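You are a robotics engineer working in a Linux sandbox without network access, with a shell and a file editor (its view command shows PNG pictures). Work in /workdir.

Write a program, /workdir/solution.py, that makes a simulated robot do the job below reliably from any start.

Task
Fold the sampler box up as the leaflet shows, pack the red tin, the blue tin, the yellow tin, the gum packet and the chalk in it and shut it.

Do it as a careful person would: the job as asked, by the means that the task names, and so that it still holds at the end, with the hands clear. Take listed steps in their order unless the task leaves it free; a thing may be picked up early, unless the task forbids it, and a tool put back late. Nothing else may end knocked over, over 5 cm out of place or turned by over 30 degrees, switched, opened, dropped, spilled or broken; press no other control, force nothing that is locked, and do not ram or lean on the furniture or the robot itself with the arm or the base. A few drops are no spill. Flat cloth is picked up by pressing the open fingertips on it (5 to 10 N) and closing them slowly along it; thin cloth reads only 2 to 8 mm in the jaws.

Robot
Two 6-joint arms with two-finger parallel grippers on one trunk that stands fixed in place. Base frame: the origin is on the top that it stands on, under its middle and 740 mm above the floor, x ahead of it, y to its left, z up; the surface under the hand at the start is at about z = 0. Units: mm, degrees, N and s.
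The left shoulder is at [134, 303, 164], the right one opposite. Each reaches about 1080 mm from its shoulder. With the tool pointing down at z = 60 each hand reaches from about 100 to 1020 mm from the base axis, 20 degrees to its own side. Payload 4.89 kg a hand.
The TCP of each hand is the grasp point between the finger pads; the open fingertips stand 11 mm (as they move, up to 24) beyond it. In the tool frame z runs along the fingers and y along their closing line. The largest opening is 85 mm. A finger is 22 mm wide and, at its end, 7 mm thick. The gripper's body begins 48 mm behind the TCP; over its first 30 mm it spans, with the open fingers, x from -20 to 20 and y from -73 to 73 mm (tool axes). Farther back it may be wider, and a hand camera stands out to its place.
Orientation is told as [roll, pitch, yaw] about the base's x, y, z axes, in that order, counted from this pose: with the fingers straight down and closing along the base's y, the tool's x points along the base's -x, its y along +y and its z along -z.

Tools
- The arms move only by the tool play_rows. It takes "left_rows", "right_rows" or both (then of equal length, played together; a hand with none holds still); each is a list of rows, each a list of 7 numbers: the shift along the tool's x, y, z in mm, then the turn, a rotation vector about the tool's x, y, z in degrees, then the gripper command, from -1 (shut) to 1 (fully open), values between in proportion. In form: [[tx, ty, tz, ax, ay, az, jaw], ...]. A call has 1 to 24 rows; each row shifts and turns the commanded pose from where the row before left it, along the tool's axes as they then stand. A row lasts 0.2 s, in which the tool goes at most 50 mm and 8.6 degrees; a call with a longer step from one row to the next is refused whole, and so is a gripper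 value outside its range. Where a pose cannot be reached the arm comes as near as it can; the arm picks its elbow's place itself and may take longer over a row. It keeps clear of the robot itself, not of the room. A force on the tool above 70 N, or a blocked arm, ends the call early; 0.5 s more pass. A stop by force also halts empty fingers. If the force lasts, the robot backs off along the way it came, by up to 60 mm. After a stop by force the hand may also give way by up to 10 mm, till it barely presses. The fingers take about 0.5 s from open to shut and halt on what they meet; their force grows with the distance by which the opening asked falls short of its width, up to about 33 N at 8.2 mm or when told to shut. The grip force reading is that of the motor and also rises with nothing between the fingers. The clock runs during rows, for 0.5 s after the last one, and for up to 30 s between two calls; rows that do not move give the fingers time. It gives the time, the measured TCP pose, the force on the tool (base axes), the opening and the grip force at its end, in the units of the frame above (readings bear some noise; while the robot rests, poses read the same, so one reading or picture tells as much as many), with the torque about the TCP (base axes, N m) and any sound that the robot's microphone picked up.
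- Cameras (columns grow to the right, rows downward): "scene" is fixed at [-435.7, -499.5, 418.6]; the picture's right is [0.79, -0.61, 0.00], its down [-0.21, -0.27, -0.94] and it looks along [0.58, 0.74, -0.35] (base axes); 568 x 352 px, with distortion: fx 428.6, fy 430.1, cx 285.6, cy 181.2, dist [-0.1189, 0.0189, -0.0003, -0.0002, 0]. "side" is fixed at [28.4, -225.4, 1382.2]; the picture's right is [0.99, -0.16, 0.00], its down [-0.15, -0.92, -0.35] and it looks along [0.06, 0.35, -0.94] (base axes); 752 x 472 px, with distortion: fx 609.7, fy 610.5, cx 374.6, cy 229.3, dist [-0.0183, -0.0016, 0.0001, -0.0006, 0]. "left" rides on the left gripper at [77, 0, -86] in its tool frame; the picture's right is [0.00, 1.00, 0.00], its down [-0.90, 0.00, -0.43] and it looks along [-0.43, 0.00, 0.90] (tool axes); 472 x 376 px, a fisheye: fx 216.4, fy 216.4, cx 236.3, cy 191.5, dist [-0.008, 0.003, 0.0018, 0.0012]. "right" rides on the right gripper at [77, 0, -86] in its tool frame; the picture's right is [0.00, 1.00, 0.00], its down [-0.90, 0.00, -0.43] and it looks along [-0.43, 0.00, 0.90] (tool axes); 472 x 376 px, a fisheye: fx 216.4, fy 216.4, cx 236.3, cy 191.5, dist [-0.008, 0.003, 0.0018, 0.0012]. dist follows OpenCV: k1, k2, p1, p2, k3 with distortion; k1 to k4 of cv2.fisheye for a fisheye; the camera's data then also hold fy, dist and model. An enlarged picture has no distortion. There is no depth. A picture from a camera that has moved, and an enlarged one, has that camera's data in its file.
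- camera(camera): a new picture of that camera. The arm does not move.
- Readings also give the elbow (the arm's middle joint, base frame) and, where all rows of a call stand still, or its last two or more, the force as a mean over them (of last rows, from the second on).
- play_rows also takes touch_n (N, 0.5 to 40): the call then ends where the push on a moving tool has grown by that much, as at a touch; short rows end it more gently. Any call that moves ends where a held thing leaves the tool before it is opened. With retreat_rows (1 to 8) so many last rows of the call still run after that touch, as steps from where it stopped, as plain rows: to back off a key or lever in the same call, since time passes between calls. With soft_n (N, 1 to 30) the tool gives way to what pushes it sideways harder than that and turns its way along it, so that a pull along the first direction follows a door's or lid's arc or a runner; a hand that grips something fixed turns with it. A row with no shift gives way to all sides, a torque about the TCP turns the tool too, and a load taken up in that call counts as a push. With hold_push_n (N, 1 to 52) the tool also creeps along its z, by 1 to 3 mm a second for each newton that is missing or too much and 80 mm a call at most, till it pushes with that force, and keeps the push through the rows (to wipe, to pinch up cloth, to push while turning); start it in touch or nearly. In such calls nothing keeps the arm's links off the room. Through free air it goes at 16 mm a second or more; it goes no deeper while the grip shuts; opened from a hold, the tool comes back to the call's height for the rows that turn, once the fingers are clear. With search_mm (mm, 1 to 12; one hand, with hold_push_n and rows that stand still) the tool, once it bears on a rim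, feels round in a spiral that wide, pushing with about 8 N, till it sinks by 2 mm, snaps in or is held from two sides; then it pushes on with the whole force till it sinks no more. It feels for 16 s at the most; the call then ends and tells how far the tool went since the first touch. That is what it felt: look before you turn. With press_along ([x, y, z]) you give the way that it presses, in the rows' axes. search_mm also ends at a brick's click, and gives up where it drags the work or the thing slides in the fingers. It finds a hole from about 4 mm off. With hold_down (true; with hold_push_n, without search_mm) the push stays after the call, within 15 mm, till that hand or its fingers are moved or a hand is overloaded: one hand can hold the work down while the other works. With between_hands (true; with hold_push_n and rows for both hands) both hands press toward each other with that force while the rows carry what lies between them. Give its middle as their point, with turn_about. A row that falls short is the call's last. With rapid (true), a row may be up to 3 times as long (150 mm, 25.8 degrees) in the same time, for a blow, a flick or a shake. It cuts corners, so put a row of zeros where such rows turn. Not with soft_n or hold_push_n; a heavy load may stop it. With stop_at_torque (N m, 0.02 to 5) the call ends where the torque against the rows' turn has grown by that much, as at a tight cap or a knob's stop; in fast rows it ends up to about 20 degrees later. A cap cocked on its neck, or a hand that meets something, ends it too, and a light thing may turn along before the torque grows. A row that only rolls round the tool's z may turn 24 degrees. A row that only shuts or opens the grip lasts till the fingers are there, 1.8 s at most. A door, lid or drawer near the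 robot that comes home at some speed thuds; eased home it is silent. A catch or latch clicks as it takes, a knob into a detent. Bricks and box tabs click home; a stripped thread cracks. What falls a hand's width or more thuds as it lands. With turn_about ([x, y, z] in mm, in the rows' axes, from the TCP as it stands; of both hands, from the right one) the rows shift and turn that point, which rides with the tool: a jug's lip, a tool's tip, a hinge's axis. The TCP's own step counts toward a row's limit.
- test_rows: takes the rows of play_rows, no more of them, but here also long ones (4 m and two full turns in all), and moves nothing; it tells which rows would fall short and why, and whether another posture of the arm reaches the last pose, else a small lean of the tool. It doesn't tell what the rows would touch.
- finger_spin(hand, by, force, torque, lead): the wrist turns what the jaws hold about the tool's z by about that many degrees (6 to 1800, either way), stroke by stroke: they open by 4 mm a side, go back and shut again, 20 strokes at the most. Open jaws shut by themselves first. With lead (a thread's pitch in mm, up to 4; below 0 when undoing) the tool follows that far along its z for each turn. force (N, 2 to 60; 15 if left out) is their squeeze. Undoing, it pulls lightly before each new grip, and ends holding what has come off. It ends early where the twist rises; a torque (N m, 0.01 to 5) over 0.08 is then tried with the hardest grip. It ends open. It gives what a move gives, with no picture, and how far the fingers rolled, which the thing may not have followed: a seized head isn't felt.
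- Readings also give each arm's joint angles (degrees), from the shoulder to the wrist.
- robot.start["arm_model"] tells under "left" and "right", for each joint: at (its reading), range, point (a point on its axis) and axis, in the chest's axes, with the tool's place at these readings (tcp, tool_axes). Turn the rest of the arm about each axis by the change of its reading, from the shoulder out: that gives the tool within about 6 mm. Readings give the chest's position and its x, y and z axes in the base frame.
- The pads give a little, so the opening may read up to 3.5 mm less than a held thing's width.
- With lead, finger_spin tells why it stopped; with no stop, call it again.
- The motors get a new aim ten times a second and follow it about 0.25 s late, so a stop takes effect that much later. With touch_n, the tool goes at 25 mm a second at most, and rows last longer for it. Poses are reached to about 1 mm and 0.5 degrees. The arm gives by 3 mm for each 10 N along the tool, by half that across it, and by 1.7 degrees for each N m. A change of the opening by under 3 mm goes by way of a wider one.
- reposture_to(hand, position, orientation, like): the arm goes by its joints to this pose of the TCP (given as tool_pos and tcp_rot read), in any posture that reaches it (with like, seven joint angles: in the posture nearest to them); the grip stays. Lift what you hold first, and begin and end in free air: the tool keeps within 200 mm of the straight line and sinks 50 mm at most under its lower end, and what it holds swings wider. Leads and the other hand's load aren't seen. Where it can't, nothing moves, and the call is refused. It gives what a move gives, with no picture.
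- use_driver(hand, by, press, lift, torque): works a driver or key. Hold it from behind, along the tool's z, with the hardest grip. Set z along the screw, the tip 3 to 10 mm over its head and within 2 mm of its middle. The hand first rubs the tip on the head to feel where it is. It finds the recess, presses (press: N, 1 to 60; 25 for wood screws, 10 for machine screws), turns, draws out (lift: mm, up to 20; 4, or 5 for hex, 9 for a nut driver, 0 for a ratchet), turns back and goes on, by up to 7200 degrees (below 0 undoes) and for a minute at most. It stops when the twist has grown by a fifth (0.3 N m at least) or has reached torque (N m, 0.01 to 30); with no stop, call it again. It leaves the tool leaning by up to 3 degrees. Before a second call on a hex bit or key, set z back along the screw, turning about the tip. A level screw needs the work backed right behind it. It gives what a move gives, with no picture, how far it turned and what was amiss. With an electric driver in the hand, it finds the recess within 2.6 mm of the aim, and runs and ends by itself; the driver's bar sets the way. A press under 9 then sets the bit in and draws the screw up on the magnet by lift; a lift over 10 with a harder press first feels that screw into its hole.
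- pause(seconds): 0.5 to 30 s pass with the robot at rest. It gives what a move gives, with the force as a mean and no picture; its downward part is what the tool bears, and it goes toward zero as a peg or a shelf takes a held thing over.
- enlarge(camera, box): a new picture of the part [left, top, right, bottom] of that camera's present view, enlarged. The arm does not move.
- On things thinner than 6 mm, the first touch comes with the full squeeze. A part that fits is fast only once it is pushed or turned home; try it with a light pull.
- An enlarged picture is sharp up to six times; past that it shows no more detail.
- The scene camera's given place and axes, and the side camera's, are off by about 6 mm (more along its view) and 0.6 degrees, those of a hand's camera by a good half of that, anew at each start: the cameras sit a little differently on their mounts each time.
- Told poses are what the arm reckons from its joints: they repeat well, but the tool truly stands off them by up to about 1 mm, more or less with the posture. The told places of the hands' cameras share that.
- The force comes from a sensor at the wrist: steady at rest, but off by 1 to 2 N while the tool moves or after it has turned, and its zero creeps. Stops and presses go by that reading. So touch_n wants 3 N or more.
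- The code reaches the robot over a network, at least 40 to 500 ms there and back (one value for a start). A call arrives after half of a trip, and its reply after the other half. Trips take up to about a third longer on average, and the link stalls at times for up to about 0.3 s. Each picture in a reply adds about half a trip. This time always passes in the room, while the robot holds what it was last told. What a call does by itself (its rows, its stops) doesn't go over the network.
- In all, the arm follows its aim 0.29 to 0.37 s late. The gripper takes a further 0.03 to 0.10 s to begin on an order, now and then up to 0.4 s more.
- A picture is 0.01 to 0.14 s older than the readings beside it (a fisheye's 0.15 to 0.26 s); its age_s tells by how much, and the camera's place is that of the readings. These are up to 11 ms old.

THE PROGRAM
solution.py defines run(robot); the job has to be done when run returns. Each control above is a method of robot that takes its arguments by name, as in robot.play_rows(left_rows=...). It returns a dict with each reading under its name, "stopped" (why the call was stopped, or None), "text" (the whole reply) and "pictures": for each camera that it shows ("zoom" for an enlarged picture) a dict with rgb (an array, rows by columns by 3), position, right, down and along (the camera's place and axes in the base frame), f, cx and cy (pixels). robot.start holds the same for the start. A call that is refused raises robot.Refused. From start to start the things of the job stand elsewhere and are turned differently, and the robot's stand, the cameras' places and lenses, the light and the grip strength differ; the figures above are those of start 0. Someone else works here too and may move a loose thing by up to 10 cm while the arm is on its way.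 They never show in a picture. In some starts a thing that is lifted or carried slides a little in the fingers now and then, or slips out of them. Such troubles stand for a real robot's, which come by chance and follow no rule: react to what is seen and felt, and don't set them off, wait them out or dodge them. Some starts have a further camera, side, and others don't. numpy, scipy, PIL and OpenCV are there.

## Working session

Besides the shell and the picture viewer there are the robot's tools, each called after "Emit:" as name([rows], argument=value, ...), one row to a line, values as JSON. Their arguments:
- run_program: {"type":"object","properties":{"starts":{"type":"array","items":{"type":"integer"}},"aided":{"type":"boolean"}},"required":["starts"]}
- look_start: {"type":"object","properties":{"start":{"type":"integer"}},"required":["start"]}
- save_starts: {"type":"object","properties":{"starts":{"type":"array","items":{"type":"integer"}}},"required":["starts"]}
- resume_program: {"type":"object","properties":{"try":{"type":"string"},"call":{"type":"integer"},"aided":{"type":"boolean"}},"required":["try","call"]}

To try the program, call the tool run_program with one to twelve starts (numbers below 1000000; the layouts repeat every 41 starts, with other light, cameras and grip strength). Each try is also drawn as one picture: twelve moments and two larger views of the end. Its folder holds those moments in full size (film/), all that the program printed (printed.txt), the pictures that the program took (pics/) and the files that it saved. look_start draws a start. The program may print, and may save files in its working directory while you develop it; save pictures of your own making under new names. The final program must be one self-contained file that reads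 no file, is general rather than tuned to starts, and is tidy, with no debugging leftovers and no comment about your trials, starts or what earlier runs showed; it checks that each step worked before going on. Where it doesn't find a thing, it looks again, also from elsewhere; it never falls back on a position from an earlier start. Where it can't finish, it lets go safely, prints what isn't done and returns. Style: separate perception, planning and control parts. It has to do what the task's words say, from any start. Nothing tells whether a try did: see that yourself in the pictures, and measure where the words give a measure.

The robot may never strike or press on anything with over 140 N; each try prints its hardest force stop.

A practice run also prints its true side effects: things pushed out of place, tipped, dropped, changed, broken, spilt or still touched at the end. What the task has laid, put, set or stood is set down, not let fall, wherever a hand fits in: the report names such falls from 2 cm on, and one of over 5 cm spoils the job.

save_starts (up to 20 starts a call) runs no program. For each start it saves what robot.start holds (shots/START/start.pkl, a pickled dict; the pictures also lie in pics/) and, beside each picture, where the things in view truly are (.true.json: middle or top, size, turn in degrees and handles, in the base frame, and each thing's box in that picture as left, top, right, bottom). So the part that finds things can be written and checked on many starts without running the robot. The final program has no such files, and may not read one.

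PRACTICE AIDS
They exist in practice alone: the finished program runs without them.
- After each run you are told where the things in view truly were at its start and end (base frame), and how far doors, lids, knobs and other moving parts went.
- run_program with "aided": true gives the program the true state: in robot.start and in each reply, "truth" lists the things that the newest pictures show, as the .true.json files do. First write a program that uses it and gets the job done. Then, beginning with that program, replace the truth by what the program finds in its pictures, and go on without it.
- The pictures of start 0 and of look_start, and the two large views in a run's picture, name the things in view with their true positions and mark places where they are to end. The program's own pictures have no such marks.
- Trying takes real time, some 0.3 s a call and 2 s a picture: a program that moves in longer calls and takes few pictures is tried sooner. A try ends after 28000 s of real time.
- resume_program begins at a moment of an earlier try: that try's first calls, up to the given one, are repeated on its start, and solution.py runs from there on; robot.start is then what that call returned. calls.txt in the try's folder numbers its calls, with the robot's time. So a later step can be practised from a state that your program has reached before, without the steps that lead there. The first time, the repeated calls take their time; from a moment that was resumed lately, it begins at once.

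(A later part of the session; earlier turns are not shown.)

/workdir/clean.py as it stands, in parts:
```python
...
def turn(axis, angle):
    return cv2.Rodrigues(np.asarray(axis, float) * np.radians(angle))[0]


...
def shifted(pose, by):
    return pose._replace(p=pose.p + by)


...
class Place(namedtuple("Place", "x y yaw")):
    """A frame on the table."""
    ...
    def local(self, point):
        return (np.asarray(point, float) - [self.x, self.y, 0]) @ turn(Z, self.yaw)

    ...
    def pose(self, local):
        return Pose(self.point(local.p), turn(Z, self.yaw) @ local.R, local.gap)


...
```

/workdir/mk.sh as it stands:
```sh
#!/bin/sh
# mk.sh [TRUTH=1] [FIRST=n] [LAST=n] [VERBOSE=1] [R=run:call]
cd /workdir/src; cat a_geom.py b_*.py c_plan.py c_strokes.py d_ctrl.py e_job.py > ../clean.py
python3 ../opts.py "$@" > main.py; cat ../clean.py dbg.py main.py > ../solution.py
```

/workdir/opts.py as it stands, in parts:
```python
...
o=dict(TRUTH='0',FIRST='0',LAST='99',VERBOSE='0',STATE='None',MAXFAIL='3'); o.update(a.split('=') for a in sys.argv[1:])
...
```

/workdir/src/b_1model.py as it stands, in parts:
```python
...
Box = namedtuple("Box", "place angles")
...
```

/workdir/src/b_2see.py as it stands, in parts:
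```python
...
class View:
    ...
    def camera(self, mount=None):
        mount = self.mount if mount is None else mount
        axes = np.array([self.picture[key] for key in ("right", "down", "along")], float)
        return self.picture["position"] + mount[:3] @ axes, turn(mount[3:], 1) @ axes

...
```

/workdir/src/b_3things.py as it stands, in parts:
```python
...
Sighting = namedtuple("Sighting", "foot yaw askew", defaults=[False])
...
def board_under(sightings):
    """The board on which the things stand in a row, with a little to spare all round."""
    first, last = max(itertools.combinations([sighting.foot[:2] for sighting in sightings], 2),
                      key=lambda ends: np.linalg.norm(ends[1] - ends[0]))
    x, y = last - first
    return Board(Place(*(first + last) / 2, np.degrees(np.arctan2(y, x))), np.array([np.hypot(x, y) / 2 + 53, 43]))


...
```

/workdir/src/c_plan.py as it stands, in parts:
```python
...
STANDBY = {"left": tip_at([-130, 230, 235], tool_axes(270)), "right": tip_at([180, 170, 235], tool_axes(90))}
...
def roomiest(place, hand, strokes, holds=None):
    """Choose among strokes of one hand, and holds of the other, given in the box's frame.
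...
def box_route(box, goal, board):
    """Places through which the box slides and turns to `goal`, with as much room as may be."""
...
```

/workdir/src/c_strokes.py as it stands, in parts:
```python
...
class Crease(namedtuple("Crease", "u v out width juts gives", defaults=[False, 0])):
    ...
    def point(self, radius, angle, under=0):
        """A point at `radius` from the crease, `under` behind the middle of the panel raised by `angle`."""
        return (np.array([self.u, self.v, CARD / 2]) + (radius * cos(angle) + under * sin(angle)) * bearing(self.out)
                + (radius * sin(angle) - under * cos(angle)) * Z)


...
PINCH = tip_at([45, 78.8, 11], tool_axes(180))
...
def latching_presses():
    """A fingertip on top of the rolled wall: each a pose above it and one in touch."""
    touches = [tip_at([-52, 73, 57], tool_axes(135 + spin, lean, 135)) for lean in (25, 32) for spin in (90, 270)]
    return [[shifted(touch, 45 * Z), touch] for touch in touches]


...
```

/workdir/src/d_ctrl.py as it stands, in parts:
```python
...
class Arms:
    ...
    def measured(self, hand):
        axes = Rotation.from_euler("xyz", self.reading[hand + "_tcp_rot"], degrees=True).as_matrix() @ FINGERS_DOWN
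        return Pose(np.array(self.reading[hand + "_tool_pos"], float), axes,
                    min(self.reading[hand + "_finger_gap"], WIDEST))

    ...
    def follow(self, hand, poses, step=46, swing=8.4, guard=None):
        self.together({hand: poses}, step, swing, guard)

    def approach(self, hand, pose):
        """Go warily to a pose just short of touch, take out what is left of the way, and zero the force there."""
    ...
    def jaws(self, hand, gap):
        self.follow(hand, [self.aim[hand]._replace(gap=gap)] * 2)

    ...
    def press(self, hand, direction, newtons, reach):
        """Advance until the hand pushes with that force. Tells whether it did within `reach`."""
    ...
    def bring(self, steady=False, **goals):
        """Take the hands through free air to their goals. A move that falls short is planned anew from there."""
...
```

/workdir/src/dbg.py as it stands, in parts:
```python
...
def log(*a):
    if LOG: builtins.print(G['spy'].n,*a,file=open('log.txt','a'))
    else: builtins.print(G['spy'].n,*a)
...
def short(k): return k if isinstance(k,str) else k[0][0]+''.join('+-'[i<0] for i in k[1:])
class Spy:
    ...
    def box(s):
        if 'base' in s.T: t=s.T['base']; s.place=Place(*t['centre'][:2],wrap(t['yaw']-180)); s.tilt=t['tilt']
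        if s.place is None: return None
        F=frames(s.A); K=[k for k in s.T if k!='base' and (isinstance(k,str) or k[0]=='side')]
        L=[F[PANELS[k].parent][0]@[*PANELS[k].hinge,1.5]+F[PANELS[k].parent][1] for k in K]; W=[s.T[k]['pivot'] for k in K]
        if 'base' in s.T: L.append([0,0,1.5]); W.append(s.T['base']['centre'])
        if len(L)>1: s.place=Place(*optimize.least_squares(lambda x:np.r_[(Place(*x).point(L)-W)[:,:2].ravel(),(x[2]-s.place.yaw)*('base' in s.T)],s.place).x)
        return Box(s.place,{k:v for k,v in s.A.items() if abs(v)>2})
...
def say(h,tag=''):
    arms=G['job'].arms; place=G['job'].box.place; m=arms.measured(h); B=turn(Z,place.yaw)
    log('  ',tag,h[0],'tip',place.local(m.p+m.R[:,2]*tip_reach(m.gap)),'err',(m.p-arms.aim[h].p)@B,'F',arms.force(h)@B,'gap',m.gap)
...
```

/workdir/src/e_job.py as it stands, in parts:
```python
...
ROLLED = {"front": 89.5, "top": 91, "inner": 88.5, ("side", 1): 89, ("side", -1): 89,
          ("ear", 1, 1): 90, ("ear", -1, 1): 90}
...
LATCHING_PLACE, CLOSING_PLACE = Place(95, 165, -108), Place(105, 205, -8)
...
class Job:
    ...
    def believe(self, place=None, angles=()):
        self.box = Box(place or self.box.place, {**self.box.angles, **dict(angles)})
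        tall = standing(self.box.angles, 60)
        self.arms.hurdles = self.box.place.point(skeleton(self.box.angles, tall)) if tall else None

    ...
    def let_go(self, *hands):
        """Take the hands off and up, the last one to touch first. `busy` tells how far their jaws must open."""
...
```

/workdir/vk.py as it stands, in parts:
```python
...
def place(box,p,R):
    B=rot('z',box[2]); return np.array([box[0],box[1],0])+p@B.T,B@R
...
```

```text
truly, at the start (base frame, mm): sampler box middle [104.0, 255.0, 2.0], turned 175.0 degrees; tin middle [385.0, 497.0, 18.0], turned -113.0 degrees; sampler box inside top [104.0, 253.0, 3.0], turned 175.0 degrees; tin middle [376.0, 427.0, 18.0], turned -98.0 degrees; tin middle [366.0, 358.0, 18.0], turned -83.0 degrees; gum packet middle [356.0, 281.0, 18.0], turned -98.0 degrees; chalk middle [345.0, 199.0, 18.0], turned -98.0 degrees; leaflet middle [558.0, 267.0, 133.0], turned -87.0 degrees; order board middle [365.0, 348.0, 7.0], turned -98.0 degrees; tube socket middle [409.0, -230.0, 21.0], turned -90.0 degrees; sampler box left back ear middle [200.0, 141.0, 2.0], turned to 0.0 degrees (shut 90.0, open 0.0); yoke middle [334.0, -222.0, 16.0], turned -90.0 degrees; sampler box left lid wing middle [182.0, 38.0, 2.0], turned to 0.0 degrees (shut 90.0, open 0.0); empty paint tube middle [239.0, -198.0, 45.0], turned -90.0 degrees; sampler box left side middle [209.0, 246.0, 2.0], turned to 0.0 degrees (shut 90.0, open 0.0)
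truly, at the end (base frame, mm): sampler box middle [104.0, 210.0, 2.0], turned 172.0 degrees; tin middle [50.0, 184.0, 12.0], turned -32.0 degrees; sampler box inside top [104.0, 208.0, 3.0], turned 172.0 degrees; tin middle [97.0, 176.0, 12.0], turned -17.0 degrees; tin middle [145.0, 171.0, 12.0], turned 0.0 degrees; gum packet middle [73.0, 240.0, 12.0], turned -9.0 degrees; chalk middle [143.0, 230.0, 12.0], turned -9.0 degrees; sampler box lid middle [103.0, 205.0, 46.0], turned to 92.0 degrees (shut 90.0, open 0.0); sampler box left lid wing middle [181.0, 196.0, 28.0], turned to 87.7 degrees (shut 90.0, open 0.0); sampler box left side middle [185.0, 198.0, 26.0], turned to 89.4 degrees (shut 90.0, open 0.0); sampler box left back ear middle [147.0, 124.0, 26.0], turned to 90.0 degrees (shut 90.0, open 0.0); sampler box wall top middle [115.0, 287.0, 50.0], turned to 91.0 degrees (shut 90.0, open 0.0); sampler box back wall middle [92.0, 129.0, 26.0], turned to 90.5 degrees (shut 90.0, open 0.0); sampler box left front ear middle [167.0, 280.0, 26.0], turned to 89.6 degrees (shut 90.0, open 0.0); sampler box lid flap middle [114.0, 277.0, 24.0], turned to 99.4 degrees (shut 90.0, open 0.0); sampler box inner wall middle [115.0, 284.0, 26.0], turned to 88.1 degrees (shut 90.0, open 0.0)
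truly, parts that move: sampler box left back ear turns from 90 (shut) to 0 (open) degrees: 0 at the start, -15.6 to 142.9 on the way, 90 at the end; sampler box left lid wing turns from 90 (shut) to 0 (open) degrees: 0 at the start, 0 to 97.5 on the way, 87.7 at the end; sampler box left side turns from 90 (shut) to 0 (open) degrees: 0 at the start, 0 to 141.8 on the way, 89.4 at the end; sampler box right lid wing turns from 90 (shut) to 0 (open) degrees: 0 at the start, 0 to 97 on the way, 87.7 at the end; sampler box right back ear turns from 90 (shut) to 0 (open) degrees: 0 at the start, -14.7 to 146.8 on the way, 86.8 at the end; sampler box lid turns from 90 (shut) to 0 (open) degrees: 0 at the start, -1.2 to 92 on the way, 92 at the end; sampler box back wall turns from 90 (shut) to 0 (open) degrees: -0 at the start, -0.5 to 90.5 on the way, 90.5 at the end; sampler box right side turns from 90 (shut) to 0 (open) degrees: 0 at the start, 0 to 141.6 on the way, 89.5 at the end
Trying again: the box has been moved
The box is folded, packed and shut.

start 147: the program ran to its end; ended at 1265 s after 746 calls; force stops 0; side effects: none; picture: runs/063_start147/film.png
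truly, at the start (base frame, mm): sampler box middle [77.0, 257.0, 2.0], turned 168.0 degrees; tin middle [279.0, 143.0, 18.0], turned 75.0 degrees; sampler box inside top [77.0, 255.0, 3.0], turned 168.0 degrees; tin middle [279.0, 213.0, 18.0], turned 90.0 degrees; tin middle [279.0, 283.0, 18.0], turned 105.0 degrees; gum packet middle [279.0, 360.0, 18.0], turned 90.0 degrees; chalk middle [279.0, 443.0, 18.0], turned 90.0 degrees; leaflet middle [478.0, 290.0, 133.0], turned -83.0 degrees; painting t-shirt middle [88.0, 724.0, 38.0], its own corners (two of the hem, then the upper outer ends) [[80.0, 804.0, 6.0], [91.0, 732.0, 5.0], [-10.0, 675.0, 5.0], [164.0, 779.0, 5.0]], the middle of its top edge [64.0, 636.0, 12.0], 20% lying open; tube socket middle [359.0, -180.0, 21.0], turned -90.0 degrees; basket middle [79.0, 728.0, 35.0], turned 180.0 degrees; yoke middle [284.0, -172.0, 16.0], turned -90.0 degrees; order board middle [279.0, 293.0, 7.0], turned 90.0 degrees; sampler box left back ear middle [158.0, 132.0, 2.0], turned to 0.0 degrees (shut 90.0, open 0.0); empty paint tube middle [189.0, -148.0, 45.0], turned -90.0 degrees; sampler box left side middle [180.0, 234.0, 2.0], turned to 0.0 degrees (shut 90.0, open 0.0)
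truly, at the end (base frame, mm): sampler box middle [105.0, 209.0, 2.0], turned 172.0 degrees; tin middle [148.0, 166.0, 12.0], turned 157.0 degrees; sampler box inside top [105.0, 207.0, 3.0], turned 172.0 degrees; tin middle [100.0, 173.0, 12.0], turned 172.0 degrees; tin middle [49.0, 181.0, 12.0], turned -174.0 degrees; gum packet middle [141.0, 228.0, 12.0], turned 172.0 degrees; chalk middle [73.0, 235.0, 12.0], turned 172.0 degrees; sampler box lid middle [104.0, 204.0, 47.0], turned to 91.6 degrees (shut 90.0, open 0.0); sampler box left lid wing middle [182.0, 195.0, 28.0], turned to 87.7 degrees (shut 90.0, open 0.0); sampler box left side middle [186.0, 197.0, 26.0], turned to 89.4 degrees (shut 90.0, open 0.0); sampler box left back ear middle [148.0, 123.0, 26.0], turned to 90.0 degrees (shut 90.0, open 0.0); sampler box wall top middle [116.0, 286.0, 50.0], turned to 91.0 degrees (shut 90.0, open 0.0); sampler box back wall middle [93.0, 128.0, 26.0], turned to 90.5 degrees (shut 90.0, open 0.0); sampler box left front ear middle [168.0, 279.0, 26.0], turned to 89.6 degrees (shut 90.0, open 0.0); sampler box lid flap middle [115.0, 276.0, 25.0], turned to 98.5 degrees (shut 90.0, open 0.0); sampler box inner wall middle [116.0, 282.0, 26.0], turned to 88.2 degrees (shut 90.0, open 0.0)
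truly, parts that move: sampler box left back ear turns from 90 (shut) to 0 (open) degrees: 0 at the start, -12.3 to 143.7 on the way, 90 at the end; sampler box left side turns from 90 (shut) to 0 (open) degrees: 0 at the start, 0 to 140.4 on the way, 89.4 at the end; sampler box left lid wing turns from 90 (shut) to 0 (open) degrees: 0 at the start, 0 to 95.9 on the way, 87.7 at the end; sampler box back wall turns from 90 (shut) to 0 (open) degrees: -0 at the start, -1.1 to 90.5 on the way, 90.5 at the end; sampler box lid turns from 90 (shut) to 0 (open) degrees: 0 at the start, -1.4 to 91.6 on the way, 91.6 at the end; sampler box right back ear turns from 90 (shut) to 0 (open) degrees: 0 at the start, -17.5 to 145.6 on the way, 86.9 at the end; sampler box lid flap turns from 90 (shut) to 0 (open) degrees: 0 at the start, 0 to 168 on the way, 98.5 at the end; sampler box right lid wing turns from 90 (shut) to 0 (open) degrees: 0 at the start, 0 to 96.7 on the way, 87.3 at the end
The box is folded, packed and shut.

start 149: the program ran to its end; ended at 1528 s after 773 calls; force stops 0; side effects: none; picture: runs/063_start149/film.png
truly, at the start (base frame, mm): sampler box middle [57.0, 201.0, 2.0], turned 153.0 degrees; tin middle [333.0, 570.0, 18.0], turned -107.0 degrees; sampler box inside top [56.0, 199.0, 3.0], turned 153.0 degrees; tin middle [330.0, 500.0, 18.0], turned -92.0 degrees; tin middle [327.0, 430.0, 18.0], turned -77.0 degrees; gum packet middle [324.0, 353.0, 18.0], turned -92.0 degrees; chalk middle [321.0, 270.0, 18.0], turned -92.0 degrees; leaflet middle [520.0, 229.0, 133.0], turned -98.0 degrees; painting t-shirt middle [88.0, 674.0, 38.0], its own corners (two of the hem, then the upper outer ends) [[80.0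, 754.0, 6.0], [91.0, 682.0, 5.0], [-10.0, 625.0, 5.0], [164.0, 729.0, 5.0]], the middle of its top edge [64.0, 586.0, 12.0], 20% lying open; basket middle [79.0, 678.0, 35.0], turned 180.0 degrees; sampler box left side middle [151.0, 153.0, 2.0], turned to -0.0 degrees (shut 90.0, open 0.0); tube socket middle [359.0, -230.0, 21.0], turned -90.0 degrees; sampler box left front ear middle [199.0, 249.0, 2.0], turned to -0.0 degrees (shut 90.0, open 0.0); yoke middle [284.0, -222.0, 16.0], turned -90.0 degrees; sampler box left back ear middle [104.0, 59.0, 2.0], turned to 0.0 degrees (shut 90.0, open 0.0); empty paint tube middle [189.0, -198.0, 45.0], turned -90.0 degrees
truly, at the end (base frame, mm): sampler box middle [105.0, 210.0, 2.0], turned 172.0 degrees; tin middle [52.0, 181.0, 12.0], turned -58.0 degrees; sampler box inside top [105.0, 208.0, 3.0], turned 172.0 degrees; tin middle [100.0, 176.0, 12.0], turned -44.0 degrees; tin middle [145.0, 170.0, 12.0], turned 4.0 degrees; gum packet middle [71.0, 239.0, 12.0], turned -9.0 degrees; chalk middle [143.0, 230.0, 12.0], turned -8.0 degrees; sampler box lid middle [104.0, 205.0, 46.0], turned to 91.9 degrees (shut 90.0, open 0.0); sampler box left lid wing middle [182.0, 196.0, 28.0], turned to 87.7 degrees (shut 90.0, open 0.0); sampler box left side middle [186.0, 198.0, 26.0], turned to 89.4 degrees (shut 90.0, open 0.0); sampler box left back ear middle [148.0, 125.0, 26.0], turned to 90.0 degrees (shut 90.0, open 0.0); sampler box wall top middle [117.0, 288.0, 49.0], turned to 91.5 degrees (shut 90.0, open 0.0); sampler box back wall middle [93.0, 129.0, 26.0], turned to 90.5 degrees (shut 90.0, open 0.0); sampler box left front ear middle [169.0, 280.0, 26.0], turned to 89.6 degrees (shut 90.0, open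 0.0); sampler box lid flap middle [115.0, 277.0, 24.0], turned to 99.5 degrees (shut 90.0, open 0.0); sampler box inner wall middle [116.0, 284.0, 26.0], turned to 87.6 degrees (shut 90.0, open 0.0)
truly, parts that move: sampler box left side turns from 90 (shut) to 0 (open) degrees: -0 at the start, -0 to 141.2 on the way, 89.4 at the end; sampler box left front ear turns from 90 (shut) to 0 (open) degrees: -0 at the start, -13.8 to 147.2 on the way, 89.6 at the end; sampler box left back ear turns from 90 (shut) to 0 (open) degrees: 0 at the start, -13.8 to 143.5 on the way, 90 at the end; sampler box wall top turns from 90 (shut) to 0 (open) degrees: -0 at the start, -0 to 97.9 on the way, 91.5 at the end; sampler box front wall turns from 90 (shut) to 0 (open) degrees: -0 at the start, -0 to 90.5 on the way, 89.4 at the end; sampler box inner wall turns from 90 (shut) to 0 (open) degrees: 0 at the start, 0 to 108.7 on the way, 87.6 at the end; sampler box right back ear turns from 90 (shut) to 0 (open) degrees: 0 at the start, -18.4 to 144.9 on the way, 87 at the end; sampler box right side turns from 90 (shut) to 0 (open) degrees: 0 at the start, 0 to 142.8 on the way, 89.5 at the end
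The box is folded, packed and shut.

start 153: the program ran to its end; ended at 1348 s after 768 calls; force stops 0; side effects: none; picture: runs/063_start153/film.png
truly, at the start (base frame, mm): sampler box middle [104.0, 264.0, 2.0], turned 167.0 degrees; tin middle [343.0, 461.0, 18.0], turned -113.0 degrees; sampler box inside top [103.0, 262.0, 3.0], turned 167.0 degrees; tin middle [334.0, 391.0, 18.0], turned -98.0 degrees; tin middle [325.0, 322.0, 18.0], turned -83.0 degrees; gum packet middle [315.0, 246.0, 18.0], turned -98.0 degrees; chalk middle [304.0, 163.0, 18.0], turned -98.0 degrees; painting t-shirt middle [138.0, 724.0, 38.0], its own corners (two of the hem, then the upper outer ends) [[130.0, 804.0, 6.0], [141.0, 732.0, 5.0], [40.0, 675.0, 5.0], [214.0, 779.0, 5.0]], the middle of its top edge [114.0, 636.0, 12.0], 20% lying open; basket middle [129.0, 728.0, 35.0], turned 180.0 degrees; leaflet middle [564.0, 255.0, 133.0], turned -94.0 degrees; sampler box left back ear middle [183.0, 138.0, 2.0], turned to 0.0 degrees (shut 90.0, open 0.0); empty paint tube middle [239.0, -148.0, 45.0], turned -90.0 degrees; yoke middle [334.0, -172.0, 16.0], turned -90.0 degrees; tube socket middle [409.0, -180.0, 21.0], turned -90.0 degrees; sampler box left lid wing middle [151.0, 38.0, 2.0], turned to 0.0 degrees (shut 90.0, open 0.0); sampler box left side middle [207.0, 241.0, 2.0], turned to 0.0 degrees (shut 90.0, open 0.0)
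truly, at the end (base frame, mm): sampler box middle [107.0, 211.0, 2.0], turned 172.0 degrees; tin middle [54.0, 186.0, 12.0], turned -31.0 degrees; sampler box inside top [107.0, 209.0, 3.0], turned 172.0 degrees; tin middle [103.0, 179.0, 12.0], turned -16.0 degrees; tin middle [147.0, 174.0, 12.0], turned -1.0 degrees; gum packet middle [75.0, 244.0, 12.0], turned -8.0 degrees; chalk middle [144.0, 232.0, 12.0], turned -7.0 degrees; sampler box lid middle [106.0, 206.0, 46.0], turned to 91.9 degrees (shut 90.0, open 0.0); sampler box left lid wing middle [184.0, 198.0, 28.0], turned to 87.7 degrees (shut 90.0, open 0.0); sampler box left side middle [188.0, 200.0, 26.0], turned to 89.4 degrees (shut 90.0, open 0.0); sampler box left back ear middle [151.0, 126.0, 26.0], turned to 90.0 degrees (shut 90.0, open 0.0); sampler box wall top middle [118.0, 288.0, 50.0], turned to 90.6 degrees (shut 90.0, open 0.0); sampler box back wall middle [96.0, 130.0, 26.0], turned to 90.5 degrees (shut 90.0, open 0.0); sampler box left front ear middle [170.0, 281.0, 26.0], turned to 89.6 degrees (shut 90.0, open 0.0); sampler box lid flap middle [116.0, 278.0, 24.0], turned to 97.5 degrees (shut 90.0, open 0.0); sampler box inner wall middle [117.0, 285.0, 26.0], turned to 88.5 degrees (shut 90.0, open 0.0)
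truly, parts that move: sampler box left back ear turns from 90 (shut) to 0 (open) degrees: 0 at the start, -12.2 to 143.1 on the way, 90 at the end; sampler box left lid wing turns from 90 (shut) to 0 (open) degrees: 0 at the start, 0 to 96.3 on the way, 87.7 at the end; sampler box left side turns from 90 (shut) to 0 (open) degrees: 0 at the start, 0 to 140.4 on the way, 89.4 at the end; sampler box back wall turns from 90 (shut) to 0 (open) degrees: -0 at the start, -1.7 to 90.5 on the way, 90.5 at the end; sampler box lid turns from 90 (shut) to 0 (open) degrees: 0 at the start, -1.4 to 91.9 on the way, 91.9 at the end; sampler box right back ear turns from 90 (shut) to 0 (open) degrees: 0 at the start, -14.3 to 146.8 on the way, 90 at the end; sampler box lid flap turns from 90 (shut) to 0 (open) degrees: 0 at the start, 0 to 166.2 on the way, 97.5 at the end; sampler box right lid wing turns from 90 (shut) to 0 (open) degrees: 0 at the start, 0 to 95.9 on the way, 87.7 at the end
Trying again: there is no free way for the hands
Trying again: there is no free way for the hands
Trying again: there is no free way for the hands
The box is folded, packed and shut.

start 159: the program ran to its end; ended at 1357 s after 747 calls; force stops 0; side effects: none; picture: runs/063_start159/film.png
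truly, at the start (base frame, mm): sampler box middle [53.0, 226.0, 2.0], turned -161.0 degrees; tin middle [279.0, 191.0, 18.0], turned 68.0 degrees; sampler box inside top [54.0, 224.0, 3.0], turned -161.0 degrees; tin middle [287.0, 261.0, 18.0], turned 83.0 degrees; tin middle [295.0, 330.0, 18.0], turned 98.0 degrees; gum packet middle [304.0, 407.0, 18.0], turned 83.0 degrees; chalk middle [314.0, 489.0, 18.0], turned 83.0 degrees; leaflet middle [524.0, 234.0, 133.0], turned -85.0 degrees; painting t-shirt middle [88.0, 674.0, 38.0], its own corners (two of the hem, then the upper outer ends) [[80.0, 754.0, 6.0], [91.0, 682.0, 5.0], [-10.0, 625.0, 5.0], [164.0, 729.0, 5.0]], the middle of its top edge [64.0, 586.0, 12.0], 20% lying open; basket middle [79.0, 678.0, 35.0], turned 180.0 degrees; sampler box left lid wing middle [213.0, 60.0, 2.0], turned to 0.0 degrees (shut 90.0, open 0.0); tube socket middle [359.0, -230.0, 21.0], turned -90.0 degrees; yoke middle [284.0, -222.0, 16.0], turned -90.0 degrees; sampler box left back ear middle [188.0, 162.0, 2.0], turned to 0.0 degrees (shut 90.0, open 0.0); sampler box lid flap middle [154.0, -59.0, 2.0], turned to 0.0 degrees (shut 90.0, open 0.0); empty paint tube middle [189.0, -198.0, 45.0], turned -90.0 degrees
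truly, at the end (base frame, mm): sampler box middle [105.0, 210.0, 2.0], turned 171.0 degrees; tin middle [145.0, 169.0, 12.0], turned 149.0 degrees; sampler box inside top [105.0, 208.0, 3.0], turned 171.0 degrees; tin middle [98.0, 176.0, 12.0], turned 164.0 degrees; tin middle [49.0, 183.0, 12.0], turned 180.0 degrees; gum packet middle [141.0, 227.0, 12.0], turned 171.0 degrees; chalk middle [75.0, 240.0, 12.0], turned 171.0 degrees; sampler box lid middle [105.0, 205.0, 47.0], turned to 91.6 degrees (shut 90.0, open 0.0); sampler box left lid wing middle [182.0, 195.0, 28.0], turned to 87.7 degrees (shut 90.0, open 0.0); sampler box left side middle [186.0, 197.0, 26.0], turned to 89.4 degrees (shut 90.0, open 0.0); sampler box left back ear middle [147.0, 124.0, 26.0], turned to 90.0 degrees (shut 90.0, open 0.0); sampler box wall top middle [118.0, 287.0, 49.0], turned to 91.5 degrees (shut 90.0, open 0.0); sampler box back wall middle [92.0, 129.0, 26.0], turned to 90.5 degrees (shut 90.0, open 0.0); sampler box left front ear middle [170.0, 279.0, 26.0], turned to 89.6 degrees (shut 90.0, open 0.0); sampler box lid flap middle [116.0, 278.0, 24.0], turned to 96.8 degrees (shut 90.0, open 0.0); sampler box inner wall middle [117.0, 284.0, 26.0], turned to 87.7 degrees (shut 90.0, open 0.0)
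truly, parts that move: sampler box left lid wing turns from 90 (shut) to 0 (open) degrees: 0 at the start, 0 to 99.9 on the way, 87.7 at the end; sampler box left back ear turns from 90 (shut) to 0 (open) degrees: 0 at the start, -8.6 to 143.8 on the way, 90 at the end; sampler box lid flap turns from 90 (shut) to 0 (open) degrees: 0 at the start, 0 to 164.9 on the way, 96.8 at the end; sampler box back wall turns from 90 (shut) to 0 (open) degrees: -0 at the start, -1 to 90.5 on the way, 90.5 at the end; sampler box left side turns from 90 (shut) to 0 (open) degrees: 0 at the start, -0.1 to 138.7 on the way, 89.4 at the end; sampler box lid turns from 90 (shut) to 0 (open) degrees: 0 at the start, -1.4 to 91.6 on the way, 91.6 at the end; sampler box right back ear turns from 90 (shut) to 0 (open) degrees: 0 at the start, -18.7 to 143.4 on the way, 87.1 at the end; sampler box right front ear turns from 90 (shut) to 0 (open) degrees: -0 at the start, -18.8 to 144.5 on the way, 89.6 at the end
The box is folded, packed and shut.

start 160: the program ran to its end; ended at 1336 s after 765 calls; force stops 0; side effects: none; picture: runs/063_start160/film.png
truly, at the start (base frame, mm): sampler box middle [19.0, 185.0, 2.0], turned -174.0 degrees; tin middle [280.0, 235.0, 18.0], turned -115.0 degrees; sampler box inside top [19.0, 183.0, 3.0], turned -174.0 degrees; tin middle [268.0, 166.0, 18.0], turned -100.0 degrees; tin middle [256.0, 98.0, 18.0], turned -85.0 degrees; gum packet middle [243.0, 22.0, 18.0], turned -100.0 degrees; chalk middle [229.0, -60.0, 18.0], turned -100.0 degrees; leaflet middle [489.0, 269.0, 133.0], turned -101.0 degrees; order board middle [255.0, 88.0, 7.0], turned -100.0 degrees; sampler box left back ear middle [135.0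, 91.0, 2.0], turned to 0.0 degrees (shut 90.0, open 0.0); sampler box left lid wing middle [135.0, -14.0, 2.0], turned to 0.0 degrees (shut 90.0, open 0.0); tube socket middle [309.0, -230.0, 21.0], turned -90.0 degrees; sampler box left side middle [124.0, 195.0, 2.0], turned to 0.0 degrees (shut 90.0, open 0.0); yoke middle [234.0, -222.0, 16.0], turned -90.0 degrees; sampler box left front ear middle [113.0, 302.0, 2.0], turned to -0.0 degrees (shut 90.0, open 0.0); empty paint tube middle [139.0, -198.0, 45.0], turned -90.0 degrees
truly, at the end (base frame, mm): sampler box middle [106.0, 210.0, 2.0], turned 171.0 degrees; tin middle [53.0, 184.0, 12.0], turned -34.0 degrees; sampler box inside top [105.0, 208.0, 3.0], turned 171.0 degrees; tin middle [100.0, 176.0, 12.0], turned -19.0 degrees; tin middle [146.0, 168.0, 12.0], turned -3.0 degrees; gum packet middle [74.0, 240.0, 12.0], turned -10.0 degrees; chalk middle [145.0, 228.0, 12.0], turned -9.0 degrees; sampler box lid middle [105.0, 206.0, 47.0], turned to 91.6 degrees (shut 90.0, open 0.0); sampler box left lid wing middle [182.0, 196.0, 28.0], turned to 87.7 degrees (shut 90.0, open 0.0); sampler box left side middle [186.0, 197.0, 26.0], turned to 89.4 degrees (shut 90.0, open 0.0); sampler box left back ear middle [147.0, 124.0, 26.0], turned to 90.0 degrees (shut 90.0, open 0.0); sampler box wall top middle [118.0, 288.0, 50.0], turned to 89.6 degrees (shut 90.0, open 0.0); sampler box back wall middle [93.0, 130.0, 26.0], turned to 90.5 degrees (shut 90.0, open 0.0); sampler box lid flap middle [117.0, 278.0, 25.0], turned to 97.3 degrees (shut 90.0, open 0.0); sampler box inner wall middle [118.0, 284.0, 26.0], turned to 89.5 degrees (shut 90.0, open 0.0); sampler box front wall middle [119.0,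 291.0, 26.0], turned to 89.4 degrees (shut 90.0, open 0.0)
truly, parts that move: sampler box left back ear turns from 90 (shut) to 0 (open) degrees: 0 at the start, -11.4 to 144 on the way, 90 at the end; sampler box left lid wing turns from 90 (shut) to 0 (open) degrees: 0 at the start, 0 to 96.3 on the way, 87.7 at the end; sampler box left side turns from 90 (shut) to 0 (open) degrees: 0 at the start, 0 to 140 on the way, 89.4 at the end; sampler box left front ear turns from 90 (shut) to 0 (open) degrees: -0 at the start, -11.4 to 143.2 on the way, 89.6 at the end; sampler box right front ear turns from 90 (shut) to 0 (open) degrees: -0 at the start, -11.2 to 145.4 on the way, 89.6 at the end; sampler box right side turns from 90 (shut) to 0 (open) degrees: 0 at the start, 0 to 139.9 on the way, 89.4 at the end; sampler box front wall turns from 90 (shut) to 0 (open) degrees: -0 at the start, -0 to 89.9 on the way, 89.4 at the end; sampler box wall top turns from 90 (shut) to 0 (open) degrees: -0 at the start, -0 to 97.4 on the way, 89.6 at the end
The box is folded, packed and shut.
```

```bash
cd /workdir; sed -n 325,411p runs/063_start130/calls.txt | tr '\n' ';' | cut -c1-3000; ls runs/063_start130/film runs/063_start130; ls runs/063_start130/pics | tail -30 | tr '\n' ' '; cat opts.py; cat exp_front.py | head -40
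```

```text
325 623.2 s play_rows;326 627.8 s play_rows;327 629.1 s pause;328 629.4 s camera;329 629.8 s camera;330 635.7 s play_rows;331 639.2 s play_rows;332 640.5 s pause;333 640.8 s camera;334 641.2 s camera;335 645.2 s play_rows;336 646.4 s play_rows;337 647.6 s pause;338 649.2 s play_rows;339 650.7 s play_rows;340 652.0 s play_rows;341 655.7 s play_rows;342 656.8 s play_rows;343 657.9 s play_rows;344 659.0 s play_rows;345 660.3 s pause;346 661.6 s play_rows;347 662.9 s play_rows;348 664.1 s play_rows;349 665.2 s play_rows;350 666.3 s play_rows;351 667.5 s play_rows;352 668.6 s play_rows;353 669.8 s play_rows;354 675.5 s play_rows;355 681.2 s play_rows;356 683.6 s play_rows;357 685.4 s play_rows;358 689.3 s play_rows;359 691.7 s play_rows;360 693.9 s play_rows;361 696.1 s play_rows;362 697.6 s play_rows;363 699.2 s play_rows;364 700.9 s pause;365 702.9 s play_rows;366 705.0 s play_rows;367 707.3 s play_rows;368 709.0 s play_rows;369 710.2 s play_rows;370 711.5 s play_rows;371 712.6 s play_rows;372 714.4 s play_rows;373 716.1 s play_rows;374 718.6 s play_rows;375 721.7 s play_rows;376 727.7 s play_rows;377 731.6 s play_rows;378 734.0 s play_rows;379 735.1 s play_rows;380 736.3 s play_rows;381 737.5 s pause;382 738.8 s play_rows;383 740.2 s play_rows;384 741.5 s play_rows;385 742.6 s play_rows;386 744.0 s play_rows;387 745.3 s play_rows;388 746.6 s play_rows;389 748.3 s play_rows;390 749.7 s play_rows;391 751.2 s play_rows;392 753.0 s play_rows;393 754.5 s play_rows;394 760.5 s play_rows;395 765.4 s play_rows;396 768.0 s play_rows;397 769.3 s pause;398 769.6 s camera;399 770.0 s camera;400 788.6 s play_rows;401 790.5 s play_rows;402 791.8 s pause;403 792.0 s camera;404 792.5 s camera;405 810.1 s play_rows;406 812.0 s play_rows;407 813.3 s pause;408 813.5 s camera;409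 814.0 s camera;410 830.5 s play_rows;411 831.6 s play_rows;
runs/063_start130:
calls.txt
film
film.png
pics
printed.txt
solution.py

runs/063_start130/film:
00_0s.png
01_36s.png
02_59s.png
03_98s.png
04_142s.png
05_203s.png
06_258s.png
07_360s.png
08_503s.png
09_657s.png
10_732s.png
11_832s.png
316_right.json 316_right.png 343_left.json 343_left.png 344_right.json 344_right.png 348_left.json 348_left.png 349_right.json 349_right.png 376_left.json 376_left.png 377_right.json 377_right.png 381_left.json 381_left.png 382_right.json 382_right.png 449_left.json 449_left.png 450_right.json 450_right.png 455_left.json 455_left.png 456_right.json 456_right.png 460_left.json 460_left.png 461_right.json 461_right.png import sys,pickle,glob,numpy as np
o=dict(TRUTH='0',FIRST='0',LAST='99',VERBOSE='0',STATE='None',MAXFAIL='3'); o.update(a.split('=') for a in sys.argv[1:])
def plain(x):
    if isinstance(x,dict): return {k:plain(v) for k,v in x.items()}
    if isinstance(x,(list,tuple,np.ndarray)): return [plain(v) for v in x]
    return x if isinstance(x,int) else round(float(x),3)
if 'R' in o:
    r,n=o.pop('R').split(':'); R=[x for x in pickle.load(open('/workdir/runs/'+r+'/rec.pkl','rb')) if x['tag']=='survey' and x['n']<=int(n)][-1]
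    o['STATE']=repr(plain(dict(n=int(n),edge=R['edge'],box=R.get('est') or R['true'],mounts={v[0]:v[2] for v in R['views']},things=R['things'])))
for k,v in o.items(): print(k,'=',v)
if o.get('EXP'): print(open('/workdir/exp.py').read()); print("Job.steps=lambda s:[('exp',lambda:exp(s,s.arms))]")
def exp(s,arms):
    place=s.box.place
    def T(tag):
        G['spy'].camera(camera='right'); G['spy'].camera(camera='left'); A=G['spy'].A; b=G['spy'].box()
        say('right',tag+' f=%.0f t=%.0f i=%.0f dv=%.1f'%(A['front'],A['top'],A['inner'],place.local(b.place.point([0,0,0]))[1])+str([short(k) for k in('front','top','inner') if k not in G['spy'].T]))
    stroke = s.set_to_work("right", [front_stroke(0,0)], front_holds(), 42)
    st=s.lift_panel("right", FRONT, stroke[:-7], True); d=st[2].p-stroke[2].p; log('shift',d@turn(Z,place.yaw))
    T('90')
    for i,p in enumerate(stroke[-7:]):
        arms.follow('right',[shifted(p,d)],5,guard=35)
        if i%2==0: T('roll')
    s.busy["right"] = 40
    for p in straddling_stroke()[:9]:
        try: arms.follow("right", [place.pose(p)], 3, 6, guard=35)
        except Trouble: T('STOP'); break
        T('str')
```

View /workdir/runs/063_start130/film.png

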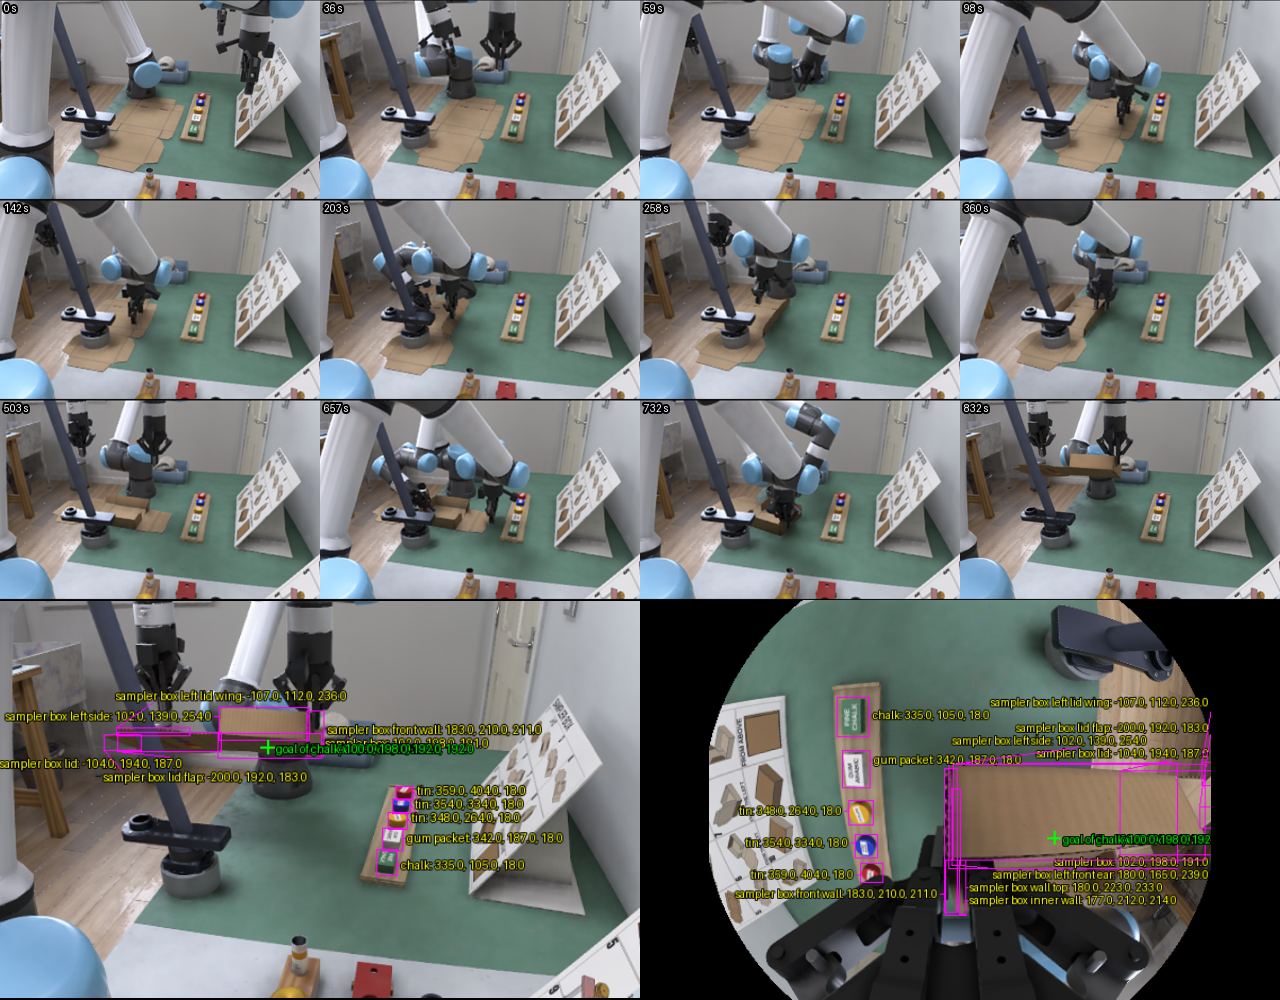

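```bash
cd /workdir; cp exp.py exp_old.py; cat > exp.py <<'E'
def exp(s,arms):
    m=arms.measured('right'); arms.aim['right']=m._replace(gap=0); arms.aim['left']=arms.aim['left']._replace(gap=0)
    B=m.R@PINCH.R.T; yaw=np.degrees(np.arctan2(B[1,0],B[0,0])); o=m.p-turn(Z,yaw)@PINCH.p
    s.box=Box(Place(o[0],o[1],yaw),{('ear',1,-1):85,('ear',-1,-1):85}); s.edge=-52
    s.board=board_under([Sighting(np.array([359,404,9.]),0),Sighting(np.array([335,105,9.]),0)])
    def T(tag,h='right'):
        G['spy'].camera(camera='right'); G['spy'].camera(camera='left'); A=G['spy'].A; b=G['spy'].box(); place=s.box.place
        say(h,tag+' f=%.1f t=%.1f i=%.1f'%(A['front'],A['top'],A['inner'])+' d=%s dyaw=%.1f tilt %s rgap %.1f'%(place.local(b.place.point([0,0,0]))[:2],b.place.yaw-place.yaw,G['spy'].tilt,arms.measured('right').gap)+str([short(k) for k in('front','top','inner') if k not in G['spy'].T]))
    T('start'); log(s.box.place,G['spy'].A)
    s.busy={'left':0,'right':40}
    s.let_go("left"); arms.bring(steady=True, left=STANDBY["left"]); s.believe(angles=ROLLED); T('free')
    arms.follow("right", [place.pose(PINCH) for place in box_route(s.box, LATCHING_PLACE, s.board)], 12, 4)
    s.believe(LATCHING_PLACE); T('there')
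    presses = latching_presses()
    above, touch = map(LATCHING_PLACE.pose, presses[roomiest(LATCHING_PLACE, "right", [[PINCH]], presses)[2]])
    arms.bring(steady=True, left=above)
    arms.approach("left", shifted(touch, 8 * Z)); T('above','left')
    arms.press("left", -Z, 25, 30); T('25','left')
    arms.jaws("right", 7); T('loose','left')
    for newtons in (38, 52):
        arms.press("left", -Z, newtons, 15); T(str(newtons),'left')
    for g in (9,11,13,16,0):
        if 'click' in arms.sounds: break
        arms.jaws("right", g); T('gap%d'%g,'left')
E
./mk.sh EXP=1 VERBOSE=1
```

```text
(no output)
```

Emit:
resume_program(try="063_start130", call=371, aided=true)

```text
start 130: the program ran to its end; ended at 755 s after 35 calls; force stops 0; side effects: sampler front is still touched; sampler roll is still touched; sampler inner is still touched; picture: runs/064_start130/film.png
truly, at the start (base frame, mm): sampler box middle [146.0, 199.0, 2.0], turned 174.0 degrees; tin middle [359.0, 404.0, 18.0], turned -110.0 degrees; sampler box inside top [146.0, 197.0, 3.0], turned 174.0 degrees; tin middle [354.0, 334.0, 18.0], turned -95.0 degrees; tin middle [348.0, 264.0, 18.0], turned -80.0 degrees; gum packet middle [342.0, 187.0, 18.0], turned -95.0 degrees; chalk middle [335.0, 105.0, 18.0], turned -95.0 degrees; leaflet middle [601.0, 241.0, 133.0], turned -97.0 degrees; tube socket middle [409.0, -230.0, 21.0], turned -90.0 degrees; sampler box left back ear middle [240.0, 83.0, 2.0], turned to 0.0 degrees (shut 90.0, open 0.0); sampler box left lid wing middle [219.0, -19.0, 2.0], turned to 0.0 degrees (shut 90.0, open 0.0); yoke middle [334.0, -222.0, 16.0], turned -90.0 degrees; order board middle [347.0, 254.0, 7.0], turned -95.0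 degrees; sampler box left side middle [251.0, 188.0, 2.0], turned to 0.0 degrees (shut 90.0, open 0.0); sampler box left front ear middle [262.0, 294.0, 2.0], turned to -0.0 degrees (shut 90.0, open 0.0); empty paint tube middle [239.0, -198.0, 45.0], turned -90.0 degrees
truly, at the end (base frame, mm): sampler box middle [96.0, 165.0, 4.0], turned 71.0 degrees; tin middle [359.0, 404.0, 18.0], turned -110.0 degrees; sampler box inside top [94.0, 165.0, 5.0], turned 71.0 degrees; tin middle [354.0, 334.0, 18.0], turned -95.0 degrees; tin middle [348.0, 264.0, 18.0], turned -80.0 degrees; gum packet middle [342.0, 187.0, 18.0], turned -95.0 degrees; chalk middle [335.0, 105.0, 18.0], turned -95.0 degrees; sampler box left front ear middle [153.0, 89.0, 26.0], turned to 89.6 degrees (shut 90.0, open 0.0); sampler box inner wall middle [167.0, 140.0, 26.0], turned to 89.9 degrees (shut 90.0, open 0.0); sampler box front wall middle [174.0, 137.0, 26.0], turned to 89.5 degrees (shut 90.0, open 0.0); sampler box wall top middle [171.0, 138.0, 49.0], turned to 90.7 degrees (shut 90.0, open 0.0); sampler box left side middle [69.0, 87.0, 28.0], turned to 89.2 degrees (shut 90.0, open 0.0); sampler box right side middle [123.0, 242.0, 28.0], turned to 89.2 degrees (shut 90.0, open 0.0); sampler box left back ear middle [2.0, 139.0, 30.0], turned to 84.4 degrees (shut 90.0, open 0.0); sampler box right back ear middle [38.0, 243.0, 30.0], turned to 85.0 degrees (shut 90.0, open 0.0); order board middle [347.0, 254.0, 7.0], turned -95.0 degrees
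truly, parts that move: sampler box left back ear turns from 90 (shut) to 0 (open) degrees: 0 at the start, -16.2 to 144.5 on the way, 84.4 at the end; sampler box left lid wing turns from 90 (shut) to 0 (open) degrees: 0 at the start, 0 to 0.1 on the way, 0.1 at the end; sampler box left side turns from 90 (shut) to 0 (open) degrees: 0 at the start, 0 to 142 on the way, 89.2 at the end; sampler box left front ear turns from 90 (shut) to 0 (open) degrees: -0 at the start, -16.3 to 145.6 on the way, 89.6 at the end; sampler box inner wall turns from 90 (shut) to 0 (open) degrees: 0 at the start, 0 to 123.5 on the way, 89.9 at the end; sampler box right side turns from 90 (shut) to 0 (open) degrees: 0 at the start, 0 to 142.6 on the way, 89.2 at the end; sampler box right front ear turns from 90 (shut) to 0 (open) degrees: -0 at the start, -17.9 to 144.6 on the way, 89.6 at the end; sampler box right back ear turns from 90 (shut) to 0 (open) degrees: 0 at the start, -17.9 to 145.7 on the way, 85 at the end
```

```bash
cd /workdir; d=$(ls -d runs/* | tail -1); echo $d; cut -c1-260 $d/log.txt
```

```text
runs/064_start130
2    start f=90.6 t=58.5 i=120.8 d=[2.4 0.4] dyaw=0.2 tilt 0 rgap 9.2[] r tip [45.  78.9 10.4] err [0. 0. 0.] F [ 0.4  0.9 -0.1] gap 9.2
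2 Place(x=np.float64(49.575838432076395), y=np.float64(185.6454742251167), yaw=np.float64(-95.5)) {('ear', 1, 1): 90.0, 'back': -0.0, 'inner': 120.8, 'front': 90.6, 'top': 58.5, ('ear', -1, -1): 85.1, ('ear', 1, -1): 84.4, ('side', 1): 87.8, ('ear', -1, 1): 90
7    free f=90.5 t=59.2 i=120.2 d=[1.6 0.4] dyaw=-0.2 tilt 0 rgap 9.2[] r tip [44.9 78.7 10.4] err [-0.2 -0.1  0. ] F [-0.2 -0.  -0.1] gap 9.2
7    route room 42 at [  75.   165.  -104.4] x 55.0 95
10    there f=90.5 t=59.6 i=119.8 d=[1.8 0.2] dyaw=-0.3 tilt 1 rgap 9.2[] r tip [45.2 78.1 10.6] err [ 0.3 -0.7 -0.1] F [-0.6 -1.1 -0.2] gap 9.2
17    above f=90.5 t=59.8 i=119.6 d=[1.9 0. ] dyaw=-0.3 tilt 0 rgap 9.2[] l tip [-51.9  73.1  64.9] err [ 0.1  0.2 -0.1] F [0. 0. 0.] gap 0.0
21    press l 25 went 17.2 F [-3.3 -1.3 23.3] True
23    25 f=90.5 t=60.8 i=118.7 d=[1.7 0.6] dyaw=-0.5 tilt 1 rgap 9.2[] l tip [-52.1  74.1  54.6] err [-0.2  1.1  6.8] F [ 2.3 -2.7 23.3] gap 0.0
26    loose f=90.5 t=61.2 i=118.4 d=[1.5 0.5] dyaw=-0.6 tilt 1 rgap 9.2[] l tip [-52.2  74.   54.5] err [-0.3  1.   6.7] F [ 2.3 -2.3 23.2] gap 0.0
27    press l 38 went 3.3 F [-4.9  2.2 33.5] True
29    38 f=90.4 t=62.0 i=117.6 d=[1.4 0.7] dyaw=-0.7 tilt 1 rgap 9.2[] l tip [-52.3  74.4  54.3] err [-0.4  1.5  9.8] F [-0.6 -5.3 33.5] gap 0.0
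30    press l 52 went 4.1 F [-8.  -0.9 47.6] True
32    52 f=90.3 t=64.2 i=115.6 d=[0.8 1.2] dyaw=-1.0 tilt 1 rgap 9.2[] l tip [-52.3  74.6  53.8] err [-0.6  1.7 13.3] F [ 3.3 -7.3 47.6] gap 0.0
33   !! None click, click [ 1.5 -1.4 -1.3]
35    gap9 f=89.5 t=90.6 i=89.9 d=[0.  1.1] dyaw=-1.4 tilt 2 rgap 9.9[] l tip [-52.2  75.2  51.7] err [-0.4  2.2 11.2] F [ 2.1 -5.7 38.6] gap 0.0
35 PRINT The box is folded, packed and shut.
35 dz
35 END t=754 real 68
```

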